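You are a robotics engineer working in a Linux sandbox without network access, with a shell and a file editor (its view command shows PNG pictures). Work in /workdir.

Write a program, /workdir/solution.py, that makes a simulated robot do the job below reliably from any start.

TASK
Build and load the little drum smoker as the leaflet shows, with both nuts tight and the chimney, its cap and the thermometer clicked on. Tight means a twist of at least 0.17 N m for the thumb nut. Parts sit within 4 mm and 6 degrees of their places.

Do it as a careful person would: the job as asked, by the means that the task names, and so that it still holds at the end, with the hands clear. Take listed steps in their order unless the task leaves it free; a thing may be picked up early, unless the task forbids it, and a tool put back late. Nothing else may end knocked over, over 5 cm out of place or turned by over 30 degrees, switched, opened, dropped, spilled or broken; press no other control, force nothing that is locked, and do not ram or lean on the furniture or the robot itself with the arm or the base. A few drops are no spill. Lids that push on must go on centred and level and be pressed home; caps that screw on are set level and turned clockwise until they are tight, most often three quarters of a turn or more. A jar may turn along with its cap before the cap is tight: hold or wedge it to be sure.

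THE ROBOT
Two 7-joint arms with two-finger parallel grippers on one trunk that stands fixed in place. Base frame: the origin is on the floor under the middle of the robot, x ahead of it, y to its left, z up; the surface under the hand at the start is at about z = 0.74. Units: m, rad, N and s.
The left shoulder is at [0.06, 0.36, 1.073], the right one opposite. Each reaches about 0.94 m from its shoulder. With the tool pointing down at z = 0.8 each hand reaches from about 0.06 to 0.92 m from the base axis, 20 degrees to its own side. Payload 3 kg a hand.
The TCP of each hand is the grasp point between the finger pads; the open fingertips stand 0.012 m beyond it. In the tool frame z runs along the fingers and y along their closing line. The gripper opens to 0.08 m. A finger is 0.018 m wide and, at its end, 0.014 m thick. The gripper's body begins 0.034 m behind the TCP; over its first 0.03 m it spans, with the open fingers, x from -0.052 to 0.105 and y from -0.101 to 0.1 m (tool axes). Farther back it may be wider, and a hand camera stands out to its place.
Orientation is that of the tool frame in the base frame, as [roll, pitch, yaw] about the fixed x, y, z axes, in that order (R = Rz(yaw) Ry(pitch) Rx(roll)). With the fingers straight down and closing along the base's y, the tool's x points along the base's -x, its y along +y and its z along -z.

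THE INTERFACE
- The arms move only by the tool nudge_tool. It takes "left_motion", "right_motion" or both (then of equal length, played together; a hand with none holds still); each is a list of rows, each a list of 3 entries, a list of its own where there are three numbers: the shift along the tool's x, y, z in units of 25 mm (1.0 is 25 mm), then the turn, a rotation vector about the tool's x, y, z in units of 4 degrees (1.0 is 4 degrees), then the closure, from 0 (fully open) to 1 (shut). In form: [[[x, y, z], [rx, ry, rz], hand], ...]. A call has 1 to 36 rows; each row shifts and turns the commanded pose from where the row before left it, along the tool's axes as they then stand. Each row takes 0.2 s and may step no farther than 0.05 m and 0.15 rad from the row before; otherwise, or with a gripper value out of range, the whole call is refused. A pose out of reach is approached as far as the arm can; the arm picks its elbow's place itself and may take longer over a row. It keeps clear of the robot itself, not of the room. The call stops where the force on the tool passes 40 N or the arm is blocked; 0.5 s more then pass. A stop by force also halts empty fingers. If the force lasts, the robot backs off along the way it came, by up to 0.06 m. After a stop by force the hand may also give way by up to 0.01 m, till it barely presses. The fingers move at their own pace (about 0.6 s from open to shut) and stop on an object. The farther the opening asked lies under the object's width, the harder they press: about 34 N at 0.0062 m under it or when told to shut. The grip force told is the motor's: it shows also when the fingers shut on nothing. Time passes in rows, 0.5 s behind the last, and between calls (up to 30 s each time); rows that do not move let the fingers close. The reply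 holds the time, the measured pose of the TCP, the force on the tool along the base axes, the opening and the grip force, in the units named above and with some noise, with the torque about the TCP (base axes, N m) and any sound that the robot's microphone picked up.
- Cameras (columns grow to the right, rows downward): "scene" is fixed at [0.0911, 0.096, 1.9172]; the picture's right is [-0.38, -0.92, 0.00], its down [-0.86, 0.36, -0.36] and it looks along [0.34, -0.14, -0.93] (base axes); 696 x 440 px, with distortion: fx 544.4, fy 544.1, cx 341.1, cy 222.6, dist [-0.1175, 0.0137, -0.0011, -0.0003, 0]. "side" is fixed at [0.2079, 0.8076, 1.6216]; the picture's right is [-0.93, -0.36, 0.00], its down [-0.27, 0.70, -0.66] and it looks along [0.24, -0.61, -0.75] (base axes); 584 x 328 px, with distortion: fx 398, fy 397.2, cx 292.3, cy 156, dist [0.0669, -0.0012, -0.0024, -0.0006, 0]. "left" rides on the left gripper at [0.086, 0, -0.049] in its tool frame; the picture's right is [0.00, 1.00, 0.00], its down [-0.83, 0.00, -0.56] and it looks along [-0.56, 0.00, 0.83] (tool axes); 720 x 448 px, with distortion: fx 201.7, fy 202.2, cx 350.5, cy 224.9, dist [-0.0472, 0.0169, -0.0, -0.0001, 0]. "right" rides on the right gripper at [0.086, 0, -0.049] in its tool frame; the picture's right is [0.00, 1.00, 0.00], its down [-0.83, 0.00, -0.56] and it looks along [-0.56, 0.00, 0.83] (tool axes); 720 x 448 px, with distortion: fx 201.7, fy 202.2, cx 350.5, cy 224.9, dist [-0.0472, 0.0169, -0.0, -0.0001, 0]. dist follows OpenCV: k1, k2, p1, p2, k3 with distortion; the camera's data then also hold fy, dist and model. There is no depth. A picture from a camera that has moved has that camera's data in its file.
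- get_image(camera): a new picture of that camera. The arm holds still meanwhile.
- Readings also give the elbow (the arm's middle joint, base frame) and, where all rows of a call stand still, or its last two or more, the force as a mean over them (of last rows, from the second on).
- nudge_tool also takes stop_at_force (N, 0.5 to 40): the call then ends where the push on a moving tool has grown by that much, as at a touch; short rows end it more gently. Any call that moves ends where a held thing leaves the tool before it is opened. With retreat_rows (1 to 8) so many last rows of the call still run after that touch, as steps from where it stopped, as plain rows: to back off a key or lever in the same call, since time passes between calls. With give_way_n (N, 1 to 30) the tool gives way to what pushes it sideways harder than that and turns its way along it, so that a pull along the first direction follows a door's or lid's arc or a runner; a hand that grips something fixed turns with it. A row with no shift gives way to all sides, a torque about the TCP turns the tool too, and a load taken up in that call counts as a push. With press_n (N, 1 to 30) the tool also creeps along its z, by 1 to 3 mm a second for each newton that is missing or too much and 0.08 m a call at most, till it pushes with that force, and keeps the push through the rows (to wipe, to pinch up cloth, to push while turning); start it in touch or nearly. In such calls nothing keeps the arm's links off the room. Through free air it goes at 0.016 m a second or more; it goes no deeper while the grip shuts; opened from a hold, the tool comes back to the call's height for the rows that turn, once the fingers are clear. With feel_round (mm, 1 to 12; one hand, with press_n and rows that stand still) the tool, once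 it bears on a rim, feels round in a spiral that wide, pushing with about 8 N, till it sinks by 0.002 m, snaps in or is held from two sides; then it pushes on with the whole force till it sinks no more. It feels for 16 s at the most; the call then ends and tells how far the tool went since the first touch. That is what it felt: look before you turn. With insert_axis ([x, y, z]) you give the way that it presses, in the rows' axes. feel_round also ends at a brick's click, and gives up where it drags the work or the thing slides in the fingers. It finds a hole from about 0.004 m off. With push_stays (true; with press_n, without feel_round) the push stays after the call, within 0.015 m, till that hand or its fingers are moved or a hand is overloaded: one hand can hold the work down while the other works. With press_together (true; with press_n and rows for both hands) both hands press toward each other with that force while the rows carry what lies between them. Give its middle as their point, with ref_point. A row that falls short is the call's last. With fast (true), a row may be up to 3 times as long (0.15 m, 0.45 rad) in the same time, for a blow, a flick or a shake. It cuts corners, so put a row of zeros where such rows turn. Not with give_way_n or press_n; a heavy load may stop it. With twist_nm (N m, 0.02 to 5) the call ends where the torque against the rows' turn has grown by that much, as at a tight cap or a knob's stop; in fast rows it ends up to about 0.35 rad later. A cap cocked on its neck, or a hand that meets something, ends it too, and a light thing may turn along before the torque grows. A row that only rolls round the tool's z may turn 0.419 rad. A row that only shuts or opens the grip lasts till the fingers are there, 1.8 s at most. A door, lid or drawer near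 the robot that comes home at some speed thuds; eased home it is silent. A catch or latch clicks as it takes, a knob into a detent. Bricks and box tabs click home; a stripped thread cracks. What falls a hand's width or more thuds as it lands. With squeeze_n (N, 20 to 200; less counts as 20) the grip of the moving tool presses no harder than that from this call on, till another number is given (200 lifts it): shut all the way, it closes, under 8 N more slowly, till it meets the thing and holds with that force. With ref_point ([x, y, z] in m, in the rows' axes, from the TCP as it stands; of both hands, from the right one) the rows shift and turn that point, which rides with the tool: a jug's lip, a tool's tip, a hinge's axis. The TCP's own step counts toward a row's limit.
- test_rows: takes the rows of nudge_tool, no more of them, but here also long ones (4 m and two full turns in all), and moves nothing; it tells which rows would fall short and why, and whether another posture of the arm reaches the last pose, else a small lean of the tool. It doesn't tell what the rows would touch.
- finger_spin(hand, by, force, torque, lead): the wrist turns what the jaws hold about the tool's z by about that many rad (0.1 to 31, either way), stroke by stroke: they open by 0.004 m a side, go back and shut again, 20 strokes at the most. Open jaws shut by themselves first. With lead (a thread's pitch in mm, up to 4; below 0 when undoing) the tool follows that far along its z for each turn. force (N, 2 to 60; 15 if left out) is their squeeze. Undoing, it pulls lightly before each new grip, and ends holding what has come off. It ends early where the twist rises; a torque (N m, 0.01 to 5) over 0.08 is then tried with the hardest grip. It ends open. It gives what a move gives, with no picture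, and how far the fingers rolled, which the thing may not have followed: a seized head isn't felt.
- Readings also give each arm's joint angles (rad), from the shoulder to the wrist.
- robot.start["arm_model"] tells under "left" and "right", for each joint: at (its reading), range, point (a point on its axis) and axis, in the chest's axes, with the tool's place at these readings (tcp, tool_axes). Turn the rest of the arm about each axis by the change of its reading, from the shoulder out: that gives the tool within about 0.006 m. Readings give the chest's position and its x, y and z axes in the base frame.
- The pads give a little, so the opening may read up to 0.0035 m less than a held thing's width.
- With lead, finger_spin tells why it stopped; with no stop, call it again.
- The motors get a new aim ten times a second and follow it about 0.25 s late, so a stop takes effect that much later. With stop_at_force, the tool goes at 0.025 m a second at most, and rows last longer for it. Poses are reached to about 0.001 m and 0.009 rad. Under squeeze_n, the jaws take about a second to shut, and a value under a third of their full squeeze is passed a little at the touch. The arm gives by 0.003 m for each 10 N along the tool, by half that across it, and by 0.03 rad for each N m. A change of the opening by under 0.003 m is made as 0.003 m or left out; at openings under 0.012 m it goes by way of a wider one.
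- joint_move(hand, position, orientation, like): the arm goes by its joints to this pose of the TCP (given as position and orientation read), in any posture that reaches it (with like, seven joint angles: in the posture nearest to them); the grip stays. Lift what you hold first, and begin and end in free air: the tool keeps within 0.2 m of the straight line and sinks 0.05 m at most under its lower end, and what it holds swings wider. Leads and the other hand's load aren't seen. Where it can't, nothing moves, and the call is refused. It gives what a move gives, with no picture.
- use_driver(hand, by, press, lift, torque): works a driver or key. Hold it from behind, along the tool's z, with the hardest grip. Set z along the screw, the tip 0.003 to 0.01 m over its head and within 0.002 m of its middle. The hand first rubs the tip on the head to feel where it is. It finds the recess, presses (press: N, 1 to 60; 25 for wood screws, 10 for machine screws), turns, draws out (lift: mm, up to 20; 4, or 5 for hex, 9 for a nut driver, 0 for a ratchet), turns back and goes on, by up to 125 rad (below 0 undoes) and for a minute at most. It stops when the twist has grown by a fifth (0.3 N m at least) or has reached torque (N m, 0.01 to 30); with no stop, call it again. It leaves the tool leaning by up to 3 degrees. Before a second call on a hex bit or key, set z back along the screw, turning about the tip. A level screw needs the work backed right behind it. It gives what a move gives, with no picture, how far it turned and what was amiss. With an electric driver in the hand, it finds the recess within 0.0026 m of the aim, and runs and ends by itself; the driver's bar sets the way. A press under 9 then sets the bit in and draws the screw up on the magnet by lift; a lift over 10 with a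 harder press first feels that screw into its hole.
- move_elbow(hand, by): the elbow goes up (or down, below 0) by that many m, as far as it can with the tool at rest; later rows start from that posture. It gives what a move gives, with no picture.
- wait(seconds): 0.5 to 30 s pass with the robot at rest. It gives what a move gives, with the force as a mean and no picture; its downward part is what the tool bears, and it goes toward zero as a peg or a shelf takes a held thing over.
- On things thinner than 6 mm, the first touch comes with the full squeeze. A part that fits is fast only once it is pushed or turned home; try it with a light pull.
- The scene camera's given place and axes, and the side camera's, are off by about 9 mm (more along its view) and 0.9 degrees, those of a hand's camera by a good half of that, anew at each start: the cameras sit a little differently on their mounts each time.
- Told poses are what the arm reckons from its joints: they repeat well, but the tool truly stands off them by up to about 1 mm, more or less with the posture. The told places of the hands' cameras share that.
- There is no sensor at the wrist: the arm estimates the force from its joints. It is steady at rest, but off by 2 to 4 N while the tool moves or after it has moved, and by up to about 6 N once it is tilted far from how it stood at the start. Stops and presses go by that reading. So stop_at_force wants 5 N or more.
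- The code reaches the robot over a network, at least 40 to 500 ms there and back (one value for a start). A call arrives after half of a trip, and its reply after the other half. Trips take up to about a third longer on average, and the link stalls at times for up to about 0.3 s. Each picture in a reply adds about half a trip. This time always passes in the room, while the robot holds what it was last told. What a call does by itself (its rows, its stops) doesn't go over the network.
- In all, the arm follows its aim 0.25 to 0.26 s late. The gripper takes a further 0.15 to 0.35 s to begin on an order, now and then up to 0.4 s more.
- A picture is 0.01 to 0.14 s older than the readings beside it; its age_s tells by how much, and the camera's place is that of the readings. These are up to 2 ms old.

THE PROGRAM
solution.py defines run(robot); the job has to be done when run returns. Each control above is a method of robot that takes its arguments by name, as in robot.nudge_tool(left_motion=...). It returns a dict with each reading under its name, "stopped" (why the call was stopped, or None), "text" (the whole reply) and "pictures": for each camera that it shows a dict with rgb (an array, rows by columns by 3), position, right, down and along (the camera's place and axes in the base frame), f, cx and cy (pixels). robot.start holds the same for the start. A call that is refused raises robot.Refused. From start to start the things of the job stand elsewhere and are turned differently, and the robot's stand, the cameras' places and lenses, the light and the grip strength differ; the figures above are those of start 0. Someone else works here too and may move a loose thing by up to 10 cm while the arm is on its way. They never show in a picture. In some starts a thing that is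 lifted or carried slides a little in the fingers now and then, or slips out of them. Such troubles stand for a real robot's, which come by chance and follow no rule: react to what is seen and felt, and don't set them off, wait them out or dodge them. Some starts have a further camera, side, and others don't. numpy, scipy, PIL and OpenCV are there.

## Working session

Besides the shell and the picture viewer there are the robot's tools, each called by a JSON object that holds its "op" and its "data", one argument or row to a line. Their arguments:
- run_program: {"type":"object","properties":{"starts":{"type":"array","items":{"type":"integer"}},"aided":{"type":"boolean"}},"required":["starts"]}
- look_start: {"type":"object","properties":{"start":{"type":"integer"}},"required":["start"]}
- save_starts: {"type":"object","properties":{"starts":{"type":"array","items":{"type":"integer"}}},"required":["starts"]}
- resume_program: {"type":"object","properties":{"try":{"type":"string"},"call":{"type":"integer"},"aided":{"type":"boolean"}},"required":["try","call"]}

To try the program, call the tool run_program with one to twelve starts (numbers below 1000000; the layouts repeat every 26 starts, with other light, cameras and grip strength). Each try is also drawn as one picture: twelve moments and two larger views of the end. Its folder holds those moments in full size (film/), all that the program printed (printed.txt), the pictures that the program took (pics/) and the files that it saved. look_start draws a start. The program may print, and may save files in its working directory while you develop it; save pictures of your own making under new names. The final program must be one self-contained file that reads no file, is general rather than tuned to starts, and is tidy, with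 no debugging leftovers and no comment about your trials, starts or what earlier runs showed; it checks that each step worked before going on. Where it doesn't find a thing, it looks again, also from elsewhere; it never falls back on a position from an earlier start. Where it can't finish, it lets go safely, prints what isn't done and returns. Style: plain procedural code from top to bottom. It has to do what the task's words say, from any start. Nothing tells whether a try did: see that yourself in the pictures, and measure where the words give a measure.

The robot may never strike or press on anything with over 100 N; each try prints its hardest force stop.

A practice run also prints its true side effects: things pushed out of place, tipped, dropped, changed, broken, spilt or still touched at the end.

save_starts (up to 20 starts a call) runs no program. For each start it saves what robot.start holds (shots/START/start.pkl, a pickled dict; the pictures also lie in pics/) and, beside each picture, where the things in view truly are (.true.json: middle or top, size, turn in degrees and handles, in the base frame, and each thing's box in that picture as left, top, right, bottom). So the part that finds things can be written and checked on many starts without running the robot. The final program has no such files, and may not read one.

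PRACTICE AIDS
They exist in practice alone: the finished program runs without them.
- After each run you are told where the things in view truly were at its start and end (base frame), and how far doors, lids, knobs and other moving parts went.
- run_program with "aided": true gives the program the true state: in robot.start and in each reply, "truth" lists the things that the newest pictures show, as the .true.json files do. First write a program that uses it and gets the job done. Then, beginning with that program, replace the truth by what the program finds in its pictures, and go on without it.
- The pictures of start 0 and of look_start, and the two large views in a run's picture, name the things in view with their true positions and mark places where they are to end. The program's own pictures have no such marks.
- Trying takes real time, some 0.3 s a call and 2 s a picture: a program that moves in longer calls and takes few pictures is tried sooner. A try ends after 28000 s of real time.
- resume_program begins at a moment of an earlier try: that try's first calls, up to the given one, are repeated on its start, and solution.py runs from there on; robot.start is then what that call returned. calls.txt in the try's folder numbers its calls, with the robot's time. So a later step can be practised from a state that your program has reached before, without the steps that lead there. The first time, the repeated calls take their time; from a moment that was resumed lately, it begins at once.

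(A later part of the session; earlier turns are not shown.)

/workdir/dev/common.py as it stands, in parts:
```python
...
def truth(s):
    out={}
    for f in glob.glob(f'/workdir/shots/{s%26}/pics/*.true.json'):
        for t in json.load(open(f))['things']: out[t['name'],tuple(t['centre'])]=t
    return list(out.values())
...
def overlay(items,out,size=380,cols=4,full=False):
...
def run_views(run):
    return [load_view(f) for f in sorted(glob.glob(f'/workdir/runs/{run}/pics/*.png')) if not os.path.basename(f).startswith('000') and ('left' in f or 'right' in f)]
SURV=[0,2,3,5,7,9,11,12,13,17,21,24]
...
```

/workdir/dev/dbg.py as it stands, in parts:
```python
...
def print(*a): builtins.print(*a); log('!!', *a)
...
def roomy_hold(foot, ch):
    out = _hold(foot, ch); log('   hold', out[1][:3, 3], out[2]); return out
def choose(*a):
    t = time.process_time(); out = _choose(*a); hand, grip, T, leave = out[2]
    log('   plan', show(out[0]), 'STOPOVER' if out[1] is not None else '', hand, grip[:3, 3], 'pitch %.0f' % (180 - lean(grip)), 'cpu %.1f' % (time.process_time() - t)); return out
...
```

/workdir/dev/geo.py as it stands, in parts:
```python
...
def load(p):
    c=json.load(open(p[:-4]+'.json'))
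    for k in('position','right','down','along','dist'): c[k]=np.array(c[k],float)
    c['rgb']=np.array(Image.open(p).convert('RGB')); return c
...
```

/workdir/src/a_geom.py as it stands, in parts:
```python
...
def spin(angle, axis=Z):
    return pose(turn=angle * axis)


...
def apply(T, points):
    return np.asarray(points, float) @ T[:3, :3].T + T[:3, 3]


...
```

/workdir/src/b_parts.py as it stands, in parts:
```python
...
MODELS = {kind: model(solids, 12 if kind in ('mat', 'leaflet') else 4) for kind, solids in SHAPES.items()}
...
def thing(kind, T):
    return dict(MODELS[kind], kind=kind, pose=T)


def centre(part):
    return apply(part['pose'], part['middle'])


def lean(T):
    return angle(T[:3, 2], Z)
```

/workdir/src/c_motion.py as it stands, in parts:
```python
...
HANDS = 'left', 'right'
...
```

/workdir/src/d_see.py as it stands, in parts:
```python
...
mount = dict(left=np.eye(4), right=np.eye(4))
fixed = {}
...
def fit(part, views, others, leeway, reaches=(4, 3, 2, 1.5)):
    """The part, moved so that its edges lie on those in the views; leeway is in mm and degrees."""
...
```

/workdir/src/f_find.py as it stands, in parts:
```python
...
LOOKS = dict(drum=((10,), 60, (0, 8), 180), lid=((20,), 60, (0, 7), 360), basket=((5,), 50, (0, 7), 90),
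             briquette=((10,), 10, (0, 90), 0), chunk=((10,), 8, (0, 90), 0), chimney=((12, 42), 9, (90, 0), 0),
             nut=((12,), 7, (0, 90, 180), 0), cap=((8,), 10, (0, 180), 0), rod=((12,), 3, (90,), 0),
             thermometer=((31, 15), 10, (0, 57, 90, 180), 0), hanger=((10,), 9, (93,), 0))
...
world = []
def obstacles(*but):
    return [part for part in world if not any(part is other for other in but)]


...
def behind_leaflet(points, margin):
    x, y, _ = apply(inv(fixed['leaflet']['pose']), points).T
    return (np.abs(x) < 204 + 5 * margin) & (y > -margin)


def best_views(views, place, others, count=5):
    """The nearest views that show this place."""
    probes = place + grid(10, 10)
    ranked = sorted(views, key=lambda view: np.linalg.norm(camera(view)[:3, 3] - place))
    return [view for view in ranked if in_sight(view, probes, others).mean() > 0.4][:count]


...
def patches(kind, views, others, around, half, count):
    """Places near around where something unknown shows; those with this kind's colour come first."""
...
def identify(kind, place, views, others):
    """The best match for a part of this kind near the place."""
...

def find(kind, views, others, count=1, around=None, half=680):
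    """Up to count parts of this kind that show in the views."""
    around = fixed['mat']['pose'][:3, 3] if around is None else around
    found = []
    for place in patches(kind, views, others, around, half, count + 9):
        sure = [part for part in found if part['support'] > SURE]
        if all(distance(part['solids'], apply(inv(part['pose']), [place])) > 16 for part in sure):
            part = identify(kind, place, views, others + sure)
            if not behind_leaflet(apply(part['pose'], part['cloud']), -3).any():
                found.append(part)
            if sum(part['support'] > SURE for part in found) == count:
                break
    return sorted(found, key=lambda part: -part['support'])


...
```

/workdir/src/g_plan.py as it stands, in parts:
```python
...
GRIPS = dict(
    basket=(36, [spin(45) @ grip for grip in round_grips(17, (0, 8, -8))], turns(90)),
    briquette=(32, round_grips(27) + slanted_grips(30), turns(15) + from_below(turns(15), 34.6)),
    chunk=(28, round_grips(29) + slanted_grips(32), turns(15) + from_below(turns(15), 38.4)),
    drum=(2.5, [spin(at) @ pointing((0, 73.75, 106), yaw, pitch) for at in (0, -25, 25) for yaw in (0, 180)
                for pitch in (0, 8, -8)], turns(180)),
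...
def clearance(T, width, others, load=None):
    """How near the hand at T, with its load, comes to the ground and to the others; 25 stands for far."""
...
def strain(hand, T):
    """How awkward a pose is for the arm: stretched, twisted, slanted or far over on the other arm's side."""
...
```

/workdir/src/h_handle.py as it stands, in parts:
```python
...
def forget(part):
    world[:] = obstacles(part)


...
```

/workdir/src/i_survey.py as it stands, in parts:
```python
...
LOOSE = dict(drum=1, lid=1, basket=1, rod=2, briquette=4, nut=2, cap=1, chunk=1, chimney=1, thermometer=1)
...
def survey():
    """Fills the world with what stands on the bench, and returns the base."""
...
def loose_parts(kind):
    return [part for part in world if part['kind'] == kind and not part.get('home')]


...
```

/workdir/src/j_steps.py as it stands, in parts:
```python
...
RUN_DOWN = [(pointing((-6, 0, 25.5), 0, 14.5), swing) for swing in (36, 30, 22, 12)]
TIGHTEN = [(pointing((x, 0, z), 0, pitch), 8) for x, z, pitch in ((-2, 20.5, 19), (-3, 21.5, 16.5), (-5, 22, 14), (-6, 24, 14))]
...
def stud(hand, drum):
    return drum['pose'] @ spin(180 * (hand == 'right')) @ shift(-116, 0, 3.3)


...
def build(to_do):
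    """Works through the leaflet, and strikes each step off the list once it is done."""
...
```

```bash
cd /workdir; cat src/i_*.py src/j_*.py; cat dev/dbg.py dev/common.py dev/build.sh dev/lg.sh
```

```text
# ---------------------------------------------------------------- the survey, and looking again

LOOSE = dict(drum=1, lid=1, basket=1, rod=2, briquette=4, nut=2, cap=1, chunk=1, chimney=1, thermometer=1)
# Tool poses from the base: ahead, outward, up, yaw toward the outside, pitch.
TOUR = [(-70, 0, 190, 0, 0), (-50, 0, 210, 60, 0), (0, 80, 190, -80, 0), (20, 110, 230, 0, -20), (20, 270, 230, 0, -20),
        (0, 420, 230, -30, -20), (-190, 420, 230, 0, -20), (-190, 260, 230, 0, -20), (-190, 100, 230, 0, -20)]
TABLE_HEIGHT = 740


def tour(hand, place):
    """Pictures of the hand's half of the bench."""
    side, views = np.sign(SHOULDER[hand][1]), []
    for ahead, out, up, yaw, pitch in TOUR:
        move(hand, pointing(place + (ahead, side * out, up), side * yaw, pitch), within=np.inf)
        views.append(look(hand))
    move(hand, PARK[hand], within=20)
    return views


def find_base():
    """Finds the base, calibrates both hand cameras on it, and returns it with pictures of the whole bench."""
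    views = [make_view(hand, now['reading']['pictures'][hand]) for hand in HANDS]
    move('left', PARK['left'], within=20)
    for _ in range(3):
        base = best([slide(thing('base', pose(at, -90 * Z)), [view], [], grid(50, 4))
                     for view in views for at in grid(200, 100) + (600, 50, TABLE_HEIGHT + MAT_THICKNESS)])
        tours = {hand: tour(hand, base['pose'][:3, 3]) for hand in HANDS[::-1]}
        left, right = (calibrate(hand, tours[hand], [base])[0]['pose'] for hand in HANDS)
        base, views = thing('base', nudged(left, apart(left, right) / 2)), tours['left'][:2]
        if np.linalg.norm(apart(left, right)) < 4 and scan(base, views, [], np.zeros((1, 3)))[0] > 0.3:
            return base, tours['left'] + tours['right']
        mount.update(left=np.eye(4), right=np.eye(4))
    raise Trouble('the base was not found')


def survey():
    """Fills the world with what stands on the bench, and returns the base."""
    base, views = find_base()
    world.append(base)
    base['home'], fixed['level'] = True, base['pose'][2, 3]
    fixed['mat'] = hunt('mat', base['pose'] @ shift(0, -73), views, 40)
    fixed['mat tint'] = np.median(tints(views, apply(fixed['mat']['pose'], grid(1, 0.1) * (350, 150, 0))), 0)
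    for kind, guess, half, yaws in (('rack', shift(-205, -20), 40, [0]), ('block', shift(-205, -190), 6, [0]),
                                    ('leaflet', shift(30, 155, -7) @ spin(-30, X), 80, range(-18, 19, 3))):
        fixed[kind] = hunt(kind, base['pose'] @ guess, views, half, yaws)
        world.append(fixed[kind])
    for along in -60, -20, 20, 60:
        world.append(hunt('hanger', fixed['rack']['pose'] @ shift(0, along, 98) @ spin(90), views, 6))
    for kind, count in LOOSE.items():
        world.extend(part for part in find(kind, views, world, count)[:count] if part['support'] > 0.4)
    for rod in loose_parts('rod'):
        x, y, z = centre(rod)
        if z > mat_level() + 10:
            world.append(thing('rests', shift(x, y, mat_level()) @ spin(heading(rod['pose'][:3, 2]))))
    return base


def loose_parts(kind):
    return [part for part in world if part['kind'] == kind and not part.get('home')]


def look_for(kind, place, guess=None):
    """Takes new pictures around the place, and adds the part of this kind that they show to the world."""
    views, found = views_of(np.r_[place[:2], mat_level() + 20]), []
    if guess:
        guess = slide(guess, views, world, grid(9, 3, (-6, -3, 0, 3, 6)))
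        found.append(fit(guess, views, world, (5, 5, 5, 8, 8, 8)))
    if not found or found[0]['support'] < SURE:
        found += find(kind, views, world, 1, place, 200)
    if found and best(found)['support'] > 0.4:
        world.append({**best(found), 'doubtful': False, 'looked at': True})


def orient_chimney(part):
    """Sees which end of the chimney is its top: that one is bevelled outside, the foot inside."""
    axis = heading(part['pose'][:3, 2]) if 45 < lean(part['pose']) < 135 else 90
    views = views_of(centre(part), 48, 12, (axis, axis + 180))
    ends = [dict(part, pose=part['pose'] @ turn) for turn in (np.eye(4), END_OVER_END)]
    seen = best([settle(slide(end, views, obstacles(part), grid(3, 1)), views, obstacles(part)) for end in ends])
    part.update(seen if seen['support'] > 0.35 else {'doubtful': True}, oriented=seen['support'] > 0.35)


def at_hand(kind):
    """The loose parts of this kind, after another look at all that is in doubt or missing."""
    for part in [part for part in world if part.get('doubtful')]:
        forget(part)
        look_for(part['kind'], centre(part), part)
    for x, y in (0, -120), (250, 0), (-280, -40), (330, -150), (480, 80), (-480, 0), (100, 170):
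        if not loose_parts(kind):
            look_for(kind, apply(fixed['mat']['pose'], (x, y, 0)))
    if not loose_parts(kind):
        raise Trouble(f'no {kind} was found')
    for part in loose_parts(kind):
        if kind == 'chimney' and not part.get('oriented'):
            orient_chimney(part)
            if not part['oriented']:
                raise Trouble('the chimney is not where it was')
    return loose_parts(kind)


# ---------------------------------------------------------------- the steps

CLICKING = 'thermometer', 'chimney', 'cap'
# Holds on a nut, from the foot of its stud with x pointing inward: the tool's pose, and how far it swings each way.
RUN_DOWN = [(pointing((-6, 0, 25.5), 0, 14.5), swing) for swing in (36, 30, 22, 12)]
TIGHTEN = [(pointing((x, 0, z), 0, pitch), 8) for x, z, pitch in ((-2, 20.5, 19), (-3, 21.5, 16.5), (-5, 22, 14), (-6, 24, 14))]
THREAD_TURNS = 7
NUT_OPENING = 33


def choose(kind, goal, shunned):
    """A part of this kind, a pose to leave it at on the way or None, and the plan that carries it."""
    parts = sorted(at_hand(kind), key=lambda part: np.linalg.norm(centre(part) - goal[:3, 3]))
    for part in parts:
        plan = workable(plans(part, goal, obstacles(part), shunned))
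        if plan:
            return part, None, plan
    part = parts[len(shunned) % len(parts)]
    return part, *stopover(part, goal, obstacles(part), shunned)


def push_on_top(hand, part):
    """Presses a part home with the fingertips."""
    top = apply(part['pose'], Z * part['cloud'][:, 2].max())
    T = pointing(top + 12 * Z, wrist_yaw(hand, tool(hand)))
    opening[hand] = 10 if part['kind'] == 'chimney' else 0
    travel(hand, raised(T, 20))
    feel(hand, T)
    press_home(hand)
    move(hand, raised(T, 50), within=20)


def install(kind, host, offset, *way_in):
    """Fits a loose part of this kind at the offset on the host, coming by the steps of way_in; returns it."""
    shunned = []
    for _ in range(8):
        try:
            part, rest, (hand, grip, T, leave) = choose(kind, host['pose'] @ offset, shunned)
            shunned.append((hand, T))
            take(hand, part, grip, T)
            if rest is not None:
                set_down(hand, leave @ inv(grip) @ inv(loads[hand]['pose']))
                continue
            sounds.clear()
            within = way_in[-1][2] - 4.5 if kind in CLICKING else 3
            height = lower(hand, host, inv(host['pose']) @ leave @ inv(grip), way_in, within)
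            if kind in CLICKING:
                press_home(hand)
            if kind == 'chimney' and not clicked() and height < 2:
                loads[hand]['pose'] = loads[hand]['pose'] @ END_OVER_END
                raise Trouble('the chimney is upside down')
            part = release(hand)
            part['pose'] = host['pose'] @ offset
            if kind in CLICKING and not clicked():
                push_on_top(hand, part)
                if not clicked():
                    part['doubtful'] = True
                    raise Trouble(f'the {kind} did not click')
            confirm(hand, part)
            part['home'] = True
            return part
        except Trouble as trouble:
            print(f'Trying again: {trouble}.')
            let_go()
    raise Trouble(f'the {kind} could not be fitted')


def stud(hand, drum):
    return drum['pose'] @ spin(180 * (hand == 'right')) @ shift(-116, 0, 3.3)


def roomy_hold(foot, choices):
    """The first of these holds that keeps the hand off the drum and the rack."""
    others = [part for part in world if part['kind'] != 'nut']
    rooms = [min(clearance(foot @ spin(yaw) @ grip, NUT_OPENING, others) for yaw in np.linspace(-swing, swing, 9))
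             for grip, swing in choices]
    return foot, *choices[np.argmax(np.minimum(rooms, 2.2))]


def strokes(nut_holds, count, length):
    """The hands turn their nuts clockwise together: they open, swing back, shut and swing on in length rows."""
    motion = {}
    for hand, (foot, grip, swing) in nut_holds.items():
        last, motion[hand + '_motion'] = tool(hand), []
        turning = [foot @ spin(yaw) @ grip for yaw in np.linspace(swing, -swing, length + 1)]
        for _ in range(count):
            back = [nudged(last, share * apart(last, turning[0])) for share in (0, 1 / 3, 2 / 3, 1, 1)]
            for opening[hand], poses in (NUT_OPENING, back), (0, turning):
                motion[hand + '_motion'] += rows(hand, poses, poses[0])
            last = turning[-1]
    if call('nudge_tool', fast=True, **motion)['stopped']:
        raise Trouble('a hand was stopped at its nut')
    if any(abs(gap(hand) - GRIPS['nut'][0]) > 4 for hand in nut_holds):
        raise Trouble('the jaws missed a nut')


def twist(hand, foot):
    """The torque in N m about the stud that the arm reckons."""
    lever = (tool(hand) - foot)[:3, 3] / 1000
    return now['reading'][hand + '_torque'][2] + np.cross(lever, now['reading'][hand + '_wrist_force'])[2]


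def open_off_nuts(nut_holds):
    """Opens the jaws; returns for each hand the twist that it bore till then."""
    loaded = {hand: twist(hand, hold[0]) for hand, hold in nut_holds.items()}
    opening.update({hand: NUT_OPENING for hand in nut_holds})
    call('nudge_tool', **{hand + '_motion': rows(hand, [tool(hand)]) for hand in nut_holds})
    return {hand: loaded[hand] - twist(hand, hold[0]) for hand, hold in nut_holds.items()}


def sight_studs(drum, hands):
    """The foot of each hand's stud as that hand's camera sees it."""
    feet = {}
    for hand in hands:
        follow(drum, [look(hand)])
        feet[hand] = stud(hand, drum)
    return feet


def reach_nuts(drum):
    """Brings each hand down round the nut on its side; returns the feet of the studs."""
    for hand in HANDS:
        if np.linalg.norm((tool(hand) - stud(hand, drum))[:2, 3]) > 60:
            park(hand)
    grip, feet = RUN_DOWN[0][0], {}
    for hand in HANDS:
        opening[hand] = NUT_OPENING + 4
        travel(hand, raised(stud(hand, drum) @ grip, 35))
        feet.update(sight_studs(drum, [hand]))
        if feel(hand, raised(feet[hand] @ grip, 25), feet[hand] @ grip, step=4, force=9):
            raise Trouble('the fingers met something beside a nut')
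    return feet


def run_down(feet, angle):
    nut_holds = {hand: roomy_hold(foot, RUN_DOWN) for hand, foot in feet.items()}
    swing = min(hold[2] for hold in nut_holds.values())
    for _ in range(int(np.ceil(angle / (8 * swing)))):
        strokes({hand: (*hold[:2], swing) for hand, hold in nut_holds.items()}, 4, 3)
    open_off_nuts(nut_holds)


def is_tight(twists):
    """Whether the nut has stood against eight long strokes in a row, in each of which the pads slid on it."""
    return len(twists) >= 8 and min(np.mean(twists[-8:-4]), np.mean(twists[-4:])) > 0.07


def tighten(drum, nuts):
    """Screws both nuts down, one with each hand, and turns on till they hold against the full grip."""
    twists, to_turn = {hand: [] for hand in HANDS}, 360 * THREAD_TURNS
    for _ in range(3):
        try:
            feet = reach_nuts(drum)
            run_down(feet, to_turn)
            to_turn, feet = 0, sight_studs(drum, HANDS)
            nut_holds = {hand: roomy_hold(foot, TIGHTEN) for hand, foot in feet.items()}
            for _ in range(28):
                slack = [hand for hand in HANDS if len(twists[hand]) >= 3 and np.mean(twists[hand][-3:]) < 0.04]
                if slack:
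                    run_down({hand: feet[hand] for hand in slack}, 400)
                    twists.update({hand: [] for hand in slack})
                nut_holds = {hand: hold for hand, hold in nut_holds.items() if not is_tight(twists[hand])}
                if nut_holds:
                    strokes(nut_holds, 1, 20)
                    for hand, torque in open_off_nuts(nut_holds).items():
                        twists[hand].append(torque)
        except Trouble as trouble:
            print(f'Trying again: {trouble}.')
        for hand in HANDS:
            opening[hand] = NUT_OPENING + 4
            play(hand, [raised(tool(hand), height) for height in (0, 10, 25, 45)])
        if all(is_tight(twists[hand]) for hand in HANDS):
            for hand, nut in zip(HANDS, nuts):
                nut['pose'] = stud(hand, drum)
            return
    raise Trouble('the nuts did not come tight')


def build(to_do):
    """Works through the leaflet, and strikes each step off the list once it is done."""
    base = survey()
    basket = install('basket', base, shift(z=28), (0, 0, 45))
    to_do.remove('basket')
    install('chunk', basket, shift(z=3), (0, 0, 10))
    for x, y in PEGS:
        install('briquette', basket, shift(x, y, 3), (0, 0, 20))
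    to_do.remove('fuel')
    drum = install('drum', base, shift(z=70.7), (0, 0, 19))
    to_do.remove('drum')
    tighten(drum, [install('nut', drum, shift(x, 0, 9.5), (0, 0, 9)) for x in (-116, 116)])
    to_do.remove('nuts')
    for y in 24, -24:
        install('rod', drum, shift(0, y, 102) @ LYING, (0, -0.4 * y, 25), (0, -0.4 * y, 11), (0, 0, 11))
    to_do.remove('rods')
    for x in 42, 14, -14, -42:
        install('hanger', drum, shift(x, 0, 107.3), (0, 0, 90))
    to_do.remove('sausages')
    lid = install('lid', drum, shift(z=111.2), (0, 0, 12))
    to_do.remove('lid')
    install('thermometer', lid, shift(-46, 0, 39), (0, 0, 21))
    to_do.remove('thermometer')
    chimney = install('chimney', lid, shift(45, 0, 38), (0, 0, 12.5))
    to_do.remove('chimney')
    install('cap', chimney, shift(z=38.3), (0, 0, 12.5))
    to_do.remove('cap')


def run(robot):
    now.update(robot=robot, reading=robot.start)
    to_do = ['basket', 'fuel', 'drum', 'nuts', 'rods', 'sausages', 'lid', 'thermometer', 'chimney', 'cap']
    try:
        build(to_do)
    except Trouble as trouble:
        print(f'Stopped because {trouble}. Not done: {", ".join(to_do)}.')
    else:
        print('The smoker is built and loaded.')
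    try:
        let_go()
        for hand in HANDS if 'mat' in fixed else ():
            park(hand)
    except Trouble as trouble:
        print(f'The hands are not parked: {trouble}.')


# ---------------------------------------------------------------- dev
import pickle, time, os, sys, traceback, builtins
np.set_printoptions(precision=1, suppress=True, linewidth=200)
DEV = dict(n=0, log=None, done=[], skip=0, stop=99, S=np.eye(4), t0=time.time(), path=None, pics=[])
def log(*a):
    if DEV['log'] is None: DEV['log'] = open('log.txt', 'w')
    builtins.print(*a, file=DEV['log'], flush=True)
def print(*a): builtins.print(*a); log('!!', *a)
class Spy:
    def __init__(s, r): s.r = r; s.start = r.start; s.Refused = r.Refused
    def __getattr__(s, name):
        def f(**k):
            try: out = getattr(s.r, name)(**k)
            except s.Refused as e: log('REFUSED', name, e); raise
            DEV['n'] += 1
            if 'truth' in out: DEV['truth'] = out['truth']
            if name == 'test_rows':
                if any('fall short' in x for x in out): log(DEV['n'], 'test', out['text'][:170])
                return out
            if name == 'get_image': log(DEV['n'], 'pic', k['camera']); return out
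            known = ('clock', 'chest', 'left_', 'right_', 'pictures', 'text', 'stopped', 'truth', 'left joints allow', 'right joints allow')
            extra = {a: b for a, b in out.items() if not a.startswith(known)}
            opts = {a: b for a, b in k.items() if 'motion' not in a and a not in ('insert_axis', 'position', 'orientation', 'like')}
            now['reading'] = out
            for h in [h for h in HANDS if h + '_motion' in k or k.get('hand') == h]:
                T = tool(h)
                log(DEV['n'], 't%.0f' % out['clock'], h[0], name[:5], len(k.get(h + '_motion', [])), opts or '', apply(inv(DEV['S']), T[:3, 3]), 'y%.0f l%.1f' % (wrist_yaw(h, T), 180 - lean(T)),
                    'F', np.array(out[h + '_wrist_force']), 'Mz%.2f' % out[h + '_torque'][2], 'gap %.1f/%.0f' % (gap(h), out[h + '_finger_force']), 'q3 %.1f' % out[h + '_joint angles'][2], out['stopped'] or '', extra or '')
            return out
        return f
STATE = 'bias opening mount fixed world loads'.split()
def slim(x):
    if isinstance(x, dict) and 'cloud' in x: return {k: v for k, v in x.items() if k not in ('cloud', 'solids', 'middle', 'radius')}
    return x
def save(name):
    st = {k: globals()[k] for k in STATE}
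    idx = [next((i for i, p in enumerate(world) if p is d), None) for d in DEV['done']]
    for k, i in enumerate(idx):
        if i is not None: world[i]['step'] = k
    st['world'] = [slim(p) for p in world]; st['fixed'] = {k: slim(v) for k, v in fixed.items()}
    pickle.dump((st, DEV['n'], len(idx), DEV['S'], DEV['start']), open(f'state_{name}.pkl', 'wb')); log('## saved', name, 'at call', DEV['n'], 'real %.0f' % (time.time() - DEV['t0']), 'cpu %.0f' % time.process_time())
def restore(path):
    st, DEV['n'], DEV['skip'], DEV['S'], DEV['start'] = pickle.load(open(path, 'rb'))
    fat = lambda x: {**MODELS[x['kind']], **x} if isinstance(x, dict) else x
    st['world'] = [fat(p) for p in st['world']]; st['fixed'] = {k: fat(v) for k, v in st['fixed'].items()}
    for k, v in st.items():
        globals()[k].clear(); (globals()[k].extend if isinstance(v, list) else globals()[k].update)(v)
def true_near(part):
    c = centre(part); ts = [t for t in DEV.get('truth', []) if part['kind'] == t['name'].split()[-1].replace('bowl', 'base').replace('chunk', 'chunk')]
    if not ts: return ''
    t = min(ts, key=lambda t: np.linalg.norm(np.array(t['centre']) * 1000 - c))
    return 'T%s tilt %s yaw %s' % (np.array(t['centre']) * 1000 - c, t['tilt'], t['yaw'])
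def show(part): return '%s %s l%.1f y%.1f s%.2f %s' % (part['kind'], apply(inv(DEV['S']), part['pose'][:3, 3]), lean(part['pose']), heading(part['pose'][:3, 0]), part.get('support', 0), true_near(part))
class Enough(Exception): pass
def wrap_step(name):
    f = globals()[name]
    def g(*a, **k):
        i = len(DEV['done'])
        if i < DEV['skip']:
            out = next((p for p in world if p.get('step') == i), None); DEV['done'].append(out); return out
        if i > DEV['stop']: raise Enough
        log('==', i, name, a[0] if a and isinstance(a[0], str) else '')
        out = f(*a, **k); DEV['done'].append(out)
        if name == 'survey':
            DEV['S'] = out['pose'].copy(); log(out['pose'][:3, 3], {h: apart(np.eye(4), mount[h]) for h in HANDS})
            for p in world: log('  ', show(p))
        save('%02d' % i); return out
    globals()[name] = g
for _n in 'survey', 'install', 'tighten': wrap_step(_n)
_track, _open, _choose, _orient, _look_for, _lower, _run, _look, _hold = track, open_off_nuts, choose, orient_chimney, look_for, lower, run, look, roomy_hold
def track(part, views, others, shifts, leeway, guesses=(), margin=0.08):
    out = _track(part, views, others, shifts, leeway, guesses, margin); who = sys._getframe(1).f_code.co_name
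    inhand = who == 'measure_load'
    pickle.dump((who, slim(part), [slim(o) for o in others], shifts, leeway, [slim(g) for g in guesses], margin, [(v['n'], v['gap'], v['tool'], v['hand']) for v in views], dict(mount), slim(out)), open('tracks.pkl', 'ab'))
    log('  ', who, apart(part['pose'], out['pose']), show(dict(out, pose=tool(views[0]['hand']) @ out['pose']) if inhand else out)); return out
def look(hand):
    v = _look(hand); DEV['pics'].append(DEV['n']); v['n'] = len(DEV['pics']); return v
def open_off_nuts(h):
    out = _open(h); log('   twist', {k: round(v, 2) for k, v in out.items()}, [(t['centre'], t['yaw']) for t in DEV.get('truth', []) if 'nut' in t['name']]); return out
def roomy_hold(foot, ch):
    out = _hold(foot, ch); log('   hold', out[1][:3, 3], out[2]); return out
def choose(*a):
    t = time.process_time(); out = _choose(*a); hand, grip, T, leave = out[2]
    log('   plan', show(out[0]), 'STOPOVER' if out[1] is not None else '', hand, grip[:3, 3], 'pitch %.0f' % (180 - lean(grip)), 'cpu %.1f' % (time.process_time() - t)); return out
def orient_chimney(part):
    _orient(part); log('   oriented', show(part), part['pose'][:3, 2])
def look_for(kind, *a):
    _look_for(kind, *a); log('   look_for', kind, [show(p) for p in loose_parts(kind)])
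def lower(*a):
    out = _lower(*a); log('   lowered %.1f' % out); return out
def run(robot):
    DEV['start'] = {k: v for k, v in robot.start.items() if 'joint' in k}; DEV['truth'] = robot.start.get('truth', [])
    if DEV['path']: restore(DEV['path'])
    spy = Spy(robot); spy.start = dict(robot.start)
    class R(dict):
        pass
    try: _run(spy)
    except Enough: log('enough')
    log('real %.0f' % (time.time() - DEV['t0']), 'cpu %.0f' % time.process_time())
import sys,glob,pickle,json,time,os
for f in sorted(glob.glob('/workdir/src/*.py')): exec(compile('\n'*0+open(f).read(),f,'exec'))
from PIL import Image, ImageDraw
np.set_printoptions(precision=2,suppress=True,linewidth=170)
def start_views(s):
    st=pickle.load(open(f'/workdir/shots/{s}/start.pkl','rb')); now['reading']=st
    return [make_view(h,st['pictures'][h]) for h in HANDS]
def truth(s):
    out={}
    for f in glob.glob(f'/workdir/shots/{s%26}/pics/*.true.json'):
        for t in json.load(open(f))['things']: out[t['name'],tuple(t['centre'])]=t
    return list(out.values())
def true_base(s):
    h=[t['centre'] for t in truth(s) if 'hanger' in t['name']]; return np.mean(h,0)[:2]*1000+[20,-205] if len(h)==4 else np.full(2,np.nan)
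def overlay(items,out,size=380,cols=4,full=False):
    tiles=[]
    for v,parts,*label in items:
        U=[]; mount[v['hand']]=v.get('mount',mount[v['hand']])
        for p in parts:
            P,_,O=seen_edges(p,v,[q for q in parts if q is not p]); U.append(project(v,apply(p['pose'],P)))
        u=np.vstack(U)
        if len(u)<3 and not full: continue
        if full: c=np.array([360,224]); k=size/720; wh=(size,int(448*k)); r=np.array([360,224])
        else: c=(u.min(0)+u.max(0))/2; r=max((u.max(0)-u.min(0)).max()/2+8,20); k=size/(2*r); wh=(size,size); r=np.array([r,r])
        im=cv2.warpAffine(np.uint8(v['image']),np.array([[-k,0,k*(c[0]+r[0])],[0,-k,k*(c[1]+r[1])]]),wh,flags=cv2.INTER_CUBIC)
        im=(255*(im/255.)**0.75).astype(np.uint8)
        for i,uu in enumerate(U):
            for p in uu: cv2.circle(im,tuple(np.round(k*(c+r-p)*8).astype(int).tolist()),7,[(0,255,255),(255,0,255),(60,120,255)][i%3],-1,cv2.LINE_AA,3)
        if label: cv2.putText(im,str(label[0]),(3,14),0,0.45,(255,255,0),1,cv2.LINE_AA)
        tiles.append(im)
    while len(tiles)%cols: tiles.append(np.zeros_like(tiles[0]))
    Image.fromarray(np.vstack([np.hstack(tiles[i:i+cols]) for i in range(0,len(tiles),cols)])).save(out)
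def load_view(f,g=80.):
    c=json.load(open(f[:-4]+'.json')); c['rgb']=np.array(Image.open(f).convert('RGB')); h='left' if 'left' in os.path.basename(f) else 'right'
    now['reading']={h+'_finger_gap':g/1000,h+'_position':[0,0,0],h+'_orientation':[0,0,0]}; v=make_view(h,c); v['file']=f; return v
def run_views(run):
    return [load_view(f) for f in sorted(glob.glob(f'/workdir/runs/{run}/pics/*.png')) if not os.path.basename(f).startswith('000') and ('left' in f or 'right' in f)]
SURV=[0,2,3,5,7,9,11,12,13,17,21,24]
def log(*a): print(*a)
def restore(path):
    st, n = pickle.load(open(path, 'rb'))
    for k, v in st.items():
        globals()[k].clear(); (globals()[k].extend if isinstance(v, list) else globals()[k].update)(v)
#!/bin/bash
# build.sh [extra files...]: src/*.py + extras -> solution.py
cd /workdir; cat src/*.py "$@" > solution.py; python -m py_compile solution.py && wc -l solution.py
#!/bin/bash
# lg.sh [run]: compact log of the last (or given) run
d=${1:-$(ls -d /workdir/runs/*/ | tail -1)}; [ -d "$d" ] || d=$(ls -d /workdir/runs/$1*/ | tail -1)
sed -E 's/stopped in row ([0-9]+) \((left|right) hand\): the force on the tool changed.*got/TOUCH\1/; s/ +/ /g; s/\[ /[/g; s/ \]/]/g; s/.insert_axis.: \[[^]]*\]//; s/truth-est/T/; s/stop_at_force/saf/' $d/log.txt
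```

```bash
cd /workdir; cat dev/t14.py; nproc; free -g; ls shots; ls runs/011_start0 runs/011_start0/pics | head -60; cat runs/025_start0/calls.txt | tail -5
```

```text
from common import *
cal=pickle.load(open('cal.pkl','rb')); W={}
for s in [int(a) for a in sys.argv[1:]] or SURV:
    print('==',s,end=' ')
    vs=run_views(f'011_start{s}')
    for h in HANDS: mount[h]=cal[s,h][0]
    b=thing('base',cal[s,'right'][1]['pose']); fixed['base']=b
    world[:]=[b]; t1=t0=time.time()
    for kind,T,half,yaws in ('mat',shift(0,-73),40,(0,)),('rack',shift(-205,-20),40,(0,)),('block',shift(-205,-190),6,(0,)),('leaflet',shift(30,155,-7)@spin(-30,X),80,range(-18,19,3)):
        fixed[kind]=p=hunt(kind,b['pose']@T,vs,half,yaws)
        if kind!='mat': world.append(p)
    fixed['mat tint']=np.median(tints(vs,apply(fixed['mat']['pose'],grid(1,.1)*(350,150,0))),0)
    
    for kind,n in dict(drum=1,lid=1,basket=1,rod=2,briquette=4,nut=2,cap=1,chunk=1,chimney=1,thermometer=1).items():
        t0=time.time(); f=find(kind,vs,world,n); o=[]
        for p in f[:n+1]:
            tr=[np.array(t['centre'])*1000-centre(p) for t in truth(s) if kind in t['name'].split()]
            e=min(tr,key=np.linalg.norm) if tr else centre(p)
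            o.append('%.2f l%.0f%s'%(p['support'],lean(p['pose']),e.round(0).astype(int) if not tr or np.linalg.norm(e)>2.5 else ''))
        print(kind[:3],'|'.join(o),end='; ') if kind in('chimney','thermometer') or len(f)<n or f[n-1]['support']<.55 else 0; world+=[p for p in f[:n] if p['support']>0.42]
    print('%.0fs'%(time.time()-t1)); W[s]=list(world)
pickle.dump(W,open('w%d.pkl'%list(W)[0],'wb'))
2
               total        used        free      shared  buff/cache   available
Mem:               3           0           3           0           0           3
Swap:              0           0           0
0
1
10
11
12
13
14
15
16
17
18
19
2
20
21
22
23
24
25
3
4
5
6
7
8
9
runs/011_start0:
calls.txt
film
film.png
pics
printed.txt
solution.py

runs/011_start0/pics:
000_left.json
000_left.png
000_right.json
000_right.png
000_scene.json
000_scene.png
000_side.json
000_side.png
004_right.json
004_right.png
006_right.json
006_right.png
009_right.json
009_right.png
011_right.json
011_right.png
014_right.json
014_right.png
016_right.json
016_right.png
019_right.json
019_right.png
021_right.json
021_right.png
024_right.json
024_right.png
028_left.json
028_left.png
030_left.json
030_left.png
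033_left.json
033_left.png
035_left.json
035_left.png
038_left.json
038_left.png
040_left.json
040_left.png
043_left.json
043_left.png
045_left.json
045_left.png
048_left.json
048_left.png
377 827.5 s get_image
378 831.1 s nudge_tool
379 831.5 s get_image
380 835.3 s nudge_tool
381 835.7 s get_image
```

```bash
cd /workdir/dev; cat > u1.py <<'EOF'
from common import *
cal=pickle.load(open('cal.pkl','rb')); W={}
for s in [int(a) for a in sys.argv[1:]] or SURV:
    print('==',s,end=' ')
    vs=run_views(f'011_start{s}')
    for h in HANDS: mount[h]=cal[s,h][0]
    world[:]=[]; fixed.clear(); t1=time.time()
    find_base=lambda: (thing('base',cal[s,'right'][1]['pose']),vs)
    survey()
    for kind,n in LOOSE.items():
        f=loose_parts(kind); o=[]; bad=False
        for p in f:
            tr=[np.array(t['centre'])*1000-centre(p) for t in truth(s) if kind in t['name'].split()]
            e=min(tr,key=np.linalg.norm) if tr else centre(p)
            bad|= bool(tr) and np.linalg.norm(e)>3.5 or p['support']<.55
            o.append('%.2f l%.0f%s'%(p['support'],lean(p['pose']),e.round(0).astype(int) if not tr or np.linalg.norm(e)>2.5 else ''))
        if kind in('chimney',) or len(f)<n or bad: print(kind[:3],'|'.join(o),end='; ')
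    print('%.0fs'%(time.time()-t1),flush=True)
    slim=lambda x:{k:v for k,v in x.items() if k not in ('cloud','solids','middle','radius')} if isinstance(x,dict) else x
    pickle.dump(([slim(p) for p in world],{k:slim(v) for k,v in fixed.items()}),open('world%d.pkl'%s,'wb'))
EOF
(python u1.py 0 2 3 5 7 9 > o1.txt 2>&1 &  python u1.py 11 12 13 17 21 24 > o2.txt 2>&1; wait); cat o1.txt o2.txt
```

```text
== 0 Traceback (most recent call last):
  File "/workdir/dev/u1.py", line 9, in <module>
    survey()
    ~~~~~~^^
  File "/workdir/src/i_survey.py", line 40, in survey
    base, views = find_base()
                  ~~~~~~~~~^^
  File "/workdir/src/i_survey.py", line 24, in find_base
    views = [make_view(hand, now['reading']['pictures'][hand]) for hand in HANDS]
                             ~~~~~~~~~~~~~~^^^^^^^^^^^^
KeyError: 'pictures'
== 11 Traceback (most recent call last):
  File "/workdir/dev/u1.py", line 9, in <module>
    survey()
    ~~~~~~^^
  File "/workdir/src/i_survey.py", line 40, in survey
    base, views = find_base()
                  ~~~~~~~~~^^
  File "/workdir/src/i_survey.py", line 24, in find_base
    views = [make_view(hand, now['reading']['pictures'][hand]) for hand in HANDS]
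                             ~~~~~~~~~~~~~~^^^^^^^^^^^^
KeyError: 'pictures'
```

```bash
cd /workdir/dev; sed -i 's/^from common import \*/exec(open("\/workdir\/dev\/common.py").read())/' u1.py
(python u1.py 0 2 3 5 7 9 > o1.txt 2>&1 &  python u1.py 11 12 13 17 21 24 > o2.txt 2>&1; wait); cat o1.txt o2.txt
```

```text
== 0 chi 0.69 l90[ 374 -201  766]; 30s
== 2 chi 0.58 l90[349  -4 765]; 33s
== 3 rod 0.74 l90[ 5 -1 -1]|0.65 l90[ 0 -2  3]; chi 0.51 l90[481 -62 766]; 34s
== 5 chi 0.64 l90[ 452 -244  767]; 31s
== 7 chi 0.68 l90[ 521 -144  766]; 35s
== 9 chi 0.69 l0[461 -75 776]; 32s
== 11 chu 0.55 l90; chi 0.56 l71[308  47 767]; 36s
== 12 chi 0.59 l89[ 426 -143  766]; the 0.43 l0[817 -58 776]; 42s
== 13 chi 0.52 l90[380 -89 767]; 34s
== 17 chi 0.68 l90[ 381 -148  766]; 29s
== 21 chi 0.65 l90[403 -31 766]; 30s
== 24 chi 0.61 l90[ 533 -257  766]; 35s
```

```bash
cd /workdir/dev; cat > u2.py <<'EOF'
exec(open("/workdir/dev/common.py").read())
def load_world(s):
    w,f=pickle.load(open('/workdir/dev/world%d.pkl'%s,'rb')); fat=lambda x:{**MODELS[x['kind']],**x} if isinstance(x,dict) else x
    world[:]=[fat(p) for p in w]; fixed.clear(); fixed.update({k:fat(v) for k,v in f.items()})
    cal=pickle.load(open('/workdir/dev/cal.pkl','rb'))
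    for h in HANDS: mount[h]=cal[s,h][0]
EOF
cat > u3.py <<'EOF'
exec(open("/workdir/dev/u2.py").read())
s=12; vs=run_views(f'011_start{s}'); load_world(s)
p=loose_parts('thermometer')[0]; print(p['pose'],[t for t in truth(s) if 'thermo' in t['name']])
b=best_views(vs,centre(p),obstacles(p),8)
for tilt in (0,57,90,180):
    LOOKS['thermometer']=((31,15),10,(tilt,),0)
    q=identify('thermometer',centre(p),vs,obstacles(p)); print(tilt,q['support'],centre(q),q['pose'][:3,2])
overlay([(v,[p]) for v in b],'/workdir/v/a.png',300,4)
EOF
python u3.py
```

```text
[[  0.     1.    -0.   817.33]
 [ -1.     0.     0.   -57.51]
 [  0.     0.     1.   757.06]
 [  0.     0.     0.     1.  ]] []
0 0.4207652029733173 [817.48 -57.59 776.21] [-0.  0.  1.]
57 0.43768950378197774 [823.12 -45.15 750.23] [0.84 0.05 0.54]
90 0.24326382363829788 [830.94 -52.29 775.05] [-1.    0.01 -0.  ]
180 0.14220594618092564 [829.77 -54.48 776.23] [ 0.  0. -1.]
```

View /workdir/v/a.png

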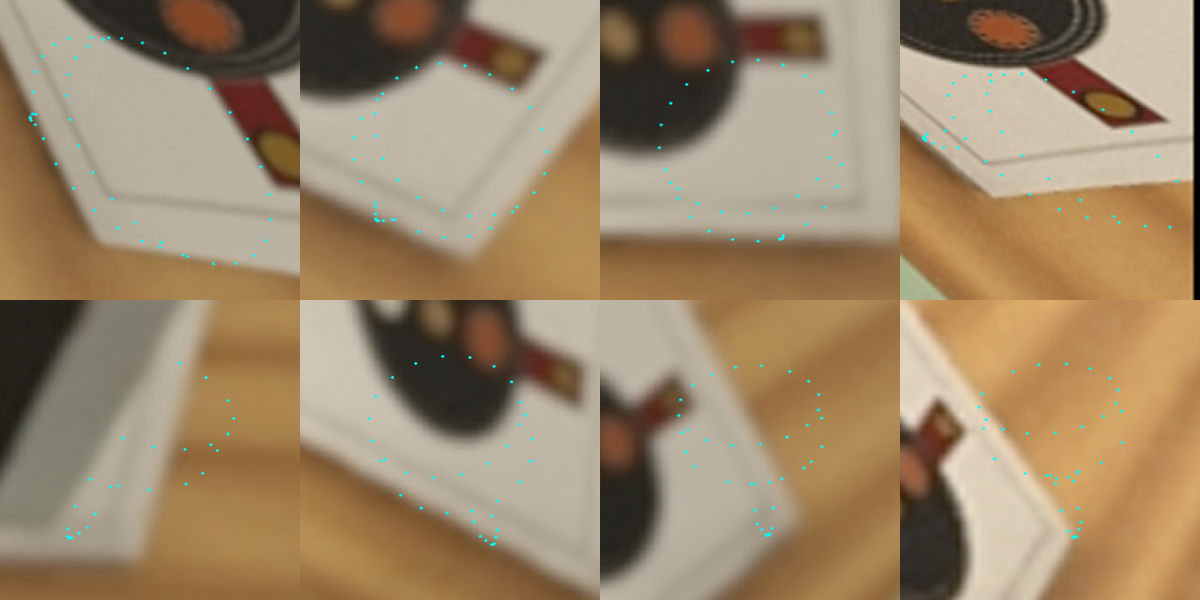

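```bash
cd /workdir/dev; cat > u3.py <<'EOF'
exec(open("/workdir/dev/u2.py").read())
s=12; vs=run_views(f'011_start{s}'); load_world(s)
p=loose_parts('thermometer')[0]; forget(p)
print(fixed['leaflet']['pose'],fixed['leaflet']['support'], fixed['mat']['pose'][:3,3])
print(patches('thermometer',vs,world,fixed['mat']['pose'][:3,3],680,10))
f=find('thermometer',vs,world,1)
for q in f: print(q['support'],centre(q),q['pose'][:3,2])
it=[]
for q in f[:3]:
    it+=[(v,[q],'%.2f'%q['support']) for v in best_views(vs,centre(q),world,4)]
overlay(it,'/workdir/v/a.png',300,4)
EOF
python u3.py
```

```text
[[ -0.03   0.86   0.5  833.7 ]
 [ -1.    -0.03  -0.02 134.88]
 [  0.    -0.5    0.86 743.25]
 [  0.     0.     0.     1.  ]] 0.768511891203851 [593.32 157.97 752.75]
[array([817.32, -66.03, 782.33]), array([521.32, 377.97, 782.33]), array([521.32, 353.97, 782.33]), array([809.32, -42.03, 782.33]), array([429.32, 193.97, 782.33]), array([605.32, 549.97, 782.33]), array([577.32, 581.97, 782.33]), array([621.32, 569.97, 782.33]), array([577.32, 549.97, 782.33]), array([609.32, 593.97, 782.33])]
0.42707706740249546 [817.32 -57.51 776.26] [-0.  0.  1.]
0.4221268912782426 [519.19 359.58 762.92] [0.28 0.79 0.54]
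0.21269578423188254 [423.53 182.16 749.88] [-0.85 -0.    0.52]
0.21245236860685673 [518.05 378.05 768.86] [ 0.72 -0.44  0.54]
0.19136010066408826 [621.1  606.54 753.66] [0.24 0.82 0.52]
0.1433831280233734 [576.57 590.29 768.02] [-0.47  0.71  0.53]
0.11738960422184094 [632.66 556.03 768.07] [ 0.81 -0.23  0.54]
0.08468416458947803 [617.4  536.41 774.95] [ 0.48 -0.88 -0.  ]
0.07852459096566121 [565.98 562.3  776.56] [0. 0. 1.]
```

View /workdir/v/a.png

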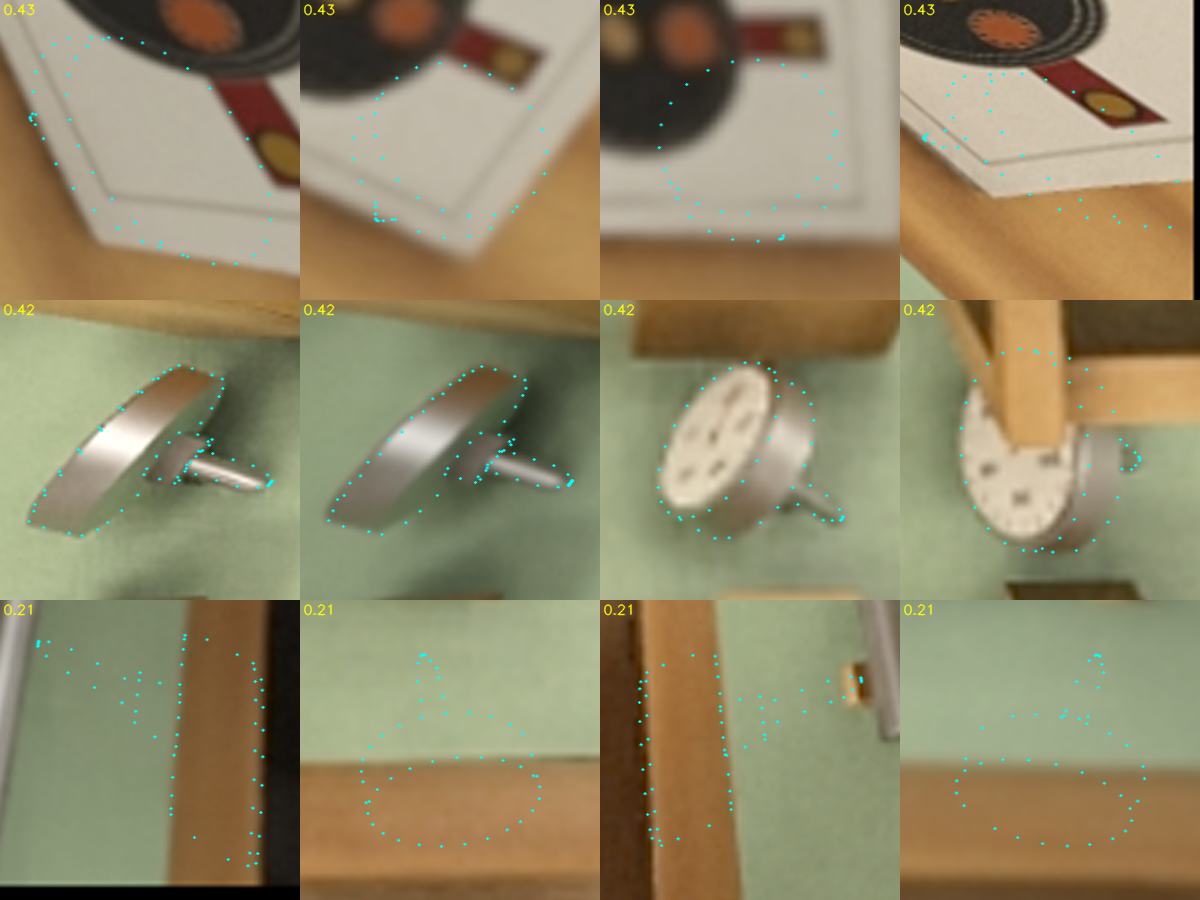

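```bash
cd /workdir; python - <<'EOF'
import re
p='src/f_find.py'; s=open(p).read()
s=s.replace('''def find(kind, views, others, count=1, around=None, half=680):''','''def discounted(part):
    """The match, trusted less where the leaflet's drawings may have made it."""
    points = apply(part['pose'], part['cloud'])
    return dict(part, support=part['support'] - 0.12 * behind_leaflet(points, 25).any() - behind_leaflet(points, -3).any())


def find(kind, views, others, count=1, around=None, half=680):''')
s=s.replace('''            part = identify(kind, place, views, others + sure)
            if not behind_leaflet(apply(part['pose'], part['cloud']), -3).any():
                found.append(part)
''','''            found.append(discounted(identify(kind, place, views, others + sure)))
''')
open(p,'w').write(s)
p='src/i_survey.py'; s=open(p).read()
s=s.replace("found.append(fit(guess, views, world, (5, 5, 5, 8, 8, 8)))","found.append(discounted(fit(guess, views, world, (5, 5, 5, 8, 8, 8))))")
open(p,'w').write(s)
EOF
cd dev; python u1.py 12 11
cat > u4.py <<'EOF'
exec(open("/workdir/dev/u2.py").read())
parked=lambda h: True
workable=lambda c: c[0] if c else None
at_hand=loose_parts
def install(kind, host, offset, *way_in):
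    t=time.time(); o=''
    for k in range(3):
        try: part, rest, (hand, grip, T, leave) = choose(kind, host['pose'] @ offset, [])
        except Trouble as e: print('  !!',kind,e); part=loose_parts(kind)[0]; break
        w=GRIPS[kind][0]
        o+='%s%s p%.0f s%.1f/%.1f c%.0f/%.0f'%('STOP ' if rest is not None else '',hand[0],180-lean(grip),strain(hand,T),strain(hand,leave),clearance(T,w+12,obstacles(part)),clearance(leave,w+6,obstacles(part)))
        if rest is None: break
        part['pose']=rest
    print(kind[:4],o,'%.0fs'%(time.time()-t) if time.time()-t>2 else '',end='| ')
    part['pose']=host['pose']@offset; part['home']=True; return part
def tighten(drum,nuts):
    for h,n in zip(HANDS,nuts):
        n['pose']=stud(h,drum)
    for h in HANDS:
        a=roomy_hold(stud(h,drum),RUN_DOWN); b=roomy_hold(stud(h,drum),TIGHTEN)
        print(h[0],a[2],b[1][:3,3],'%.1f'%max(strain(h,a[0]@spin(y)@a[1]) for y in (-a[2],a[2])),end='| ')
for s in [int(a) for a in sys.argv[1:]] or SURV:
    load_world(s); survey=lambda: world[0]; print('\n==',s,world[0]['pose'][:2,3],end=' ')
    build(['basket', 'fuel', 'drum', 'nuts', 'rods', 'sausages', 'lid', 'thermometer', 'chimney', 'cap'])
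EOF
time python u4.py 0 12
```

```text
== 12 chi 0.59 l89[ 426 -143  766]; the 0.42 l57[519 360 763]; 46s
== 11 chu 0.55 l90; chi 0.56 l71[308  47 767]; 38s

== 0 [616.1   55.45] bask r p0 s0.0/0.3 c5/5 | chun r p0 s0.0/0.2 c17/9 2s| briq r p0 s0.4/0.0 c14/2 3s| briq r p0 s0.2/0.9 c15/2 | briq r p0 s0.0/0.5 c15/2 3s| briq r p0 s0.0/0.7 c15/2 3s| drum l p0 s0.1/0.0 c25/25 | nut l p15 s1.5/1.3 c7/6 3s| nut r p15 s1.3/1.3 c7/6 | l 36 [-3.   0.  21.5] 1.5| r 36 [-2.   0.  20.5] 1.5| rod l p90 s0.7/0.0 c7/7 4s| rod l p90 s0.0/0.0 c11/14 3s| hang l p0 s0.3/0.0 c4/3 | hang l p0 s0.3/0.0 c4/3 | hang l p0 s0.2/0.0 c4/3 | hang l p0 s0.3/0.0 c4/3 | lid r p0 s0.1/0.1 c25/25 | ther l p25 s2.6/2.1 c12/13 | chim r p45 s3.8/3.8 c3/12 | cap r p0 s0.0/0.0 c1/6 2s| 
== 12 [666.13 155.6 ] bask r p8 s0.6/3.3 c5/5 | chun l p0 s0.1/0.0 c17/9 | briq l p0 s0.5/0.1 c4/2 3s| briq l p0 s0.8/0.3 c12/2 2s| briq l p0 s0.4/0.1 c15/2 2s| briq r p0 s0.0/3.1 c15/2 3s| drum l p0 s0.1/0.1 c25/25 | nut l p15 s1.3/1.4 c8/6 | nut r p15 s1.2/1.3 c8/6 | l 36 [-5.  0. 22.] 1.7| r 36 [-2.   0.  20.5] 1.6| rod l p90 s0.7/0.1 c7/7 4s| rod l p90 s0.1/0.1 c12/14 2s| hang l p0 s0.2/0.1 c4/3 | hang l p0 s0.2/0.1 c4/3 | hang l p0 s0.2/0.1 c4/3 | hang l p0 s0.2/0.1 c4/3 | lid r p12 s1.2/3.3 c25/25 |   !! thermometer there is no way to take the thermometer
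ther  3s| chim l p45 s10.1/4.8 c4/10 | cap l p12 s1.3/1.1 c2/6 | 
real	0m56.489s
user	0m56.471s
sys	0m0.192s
```

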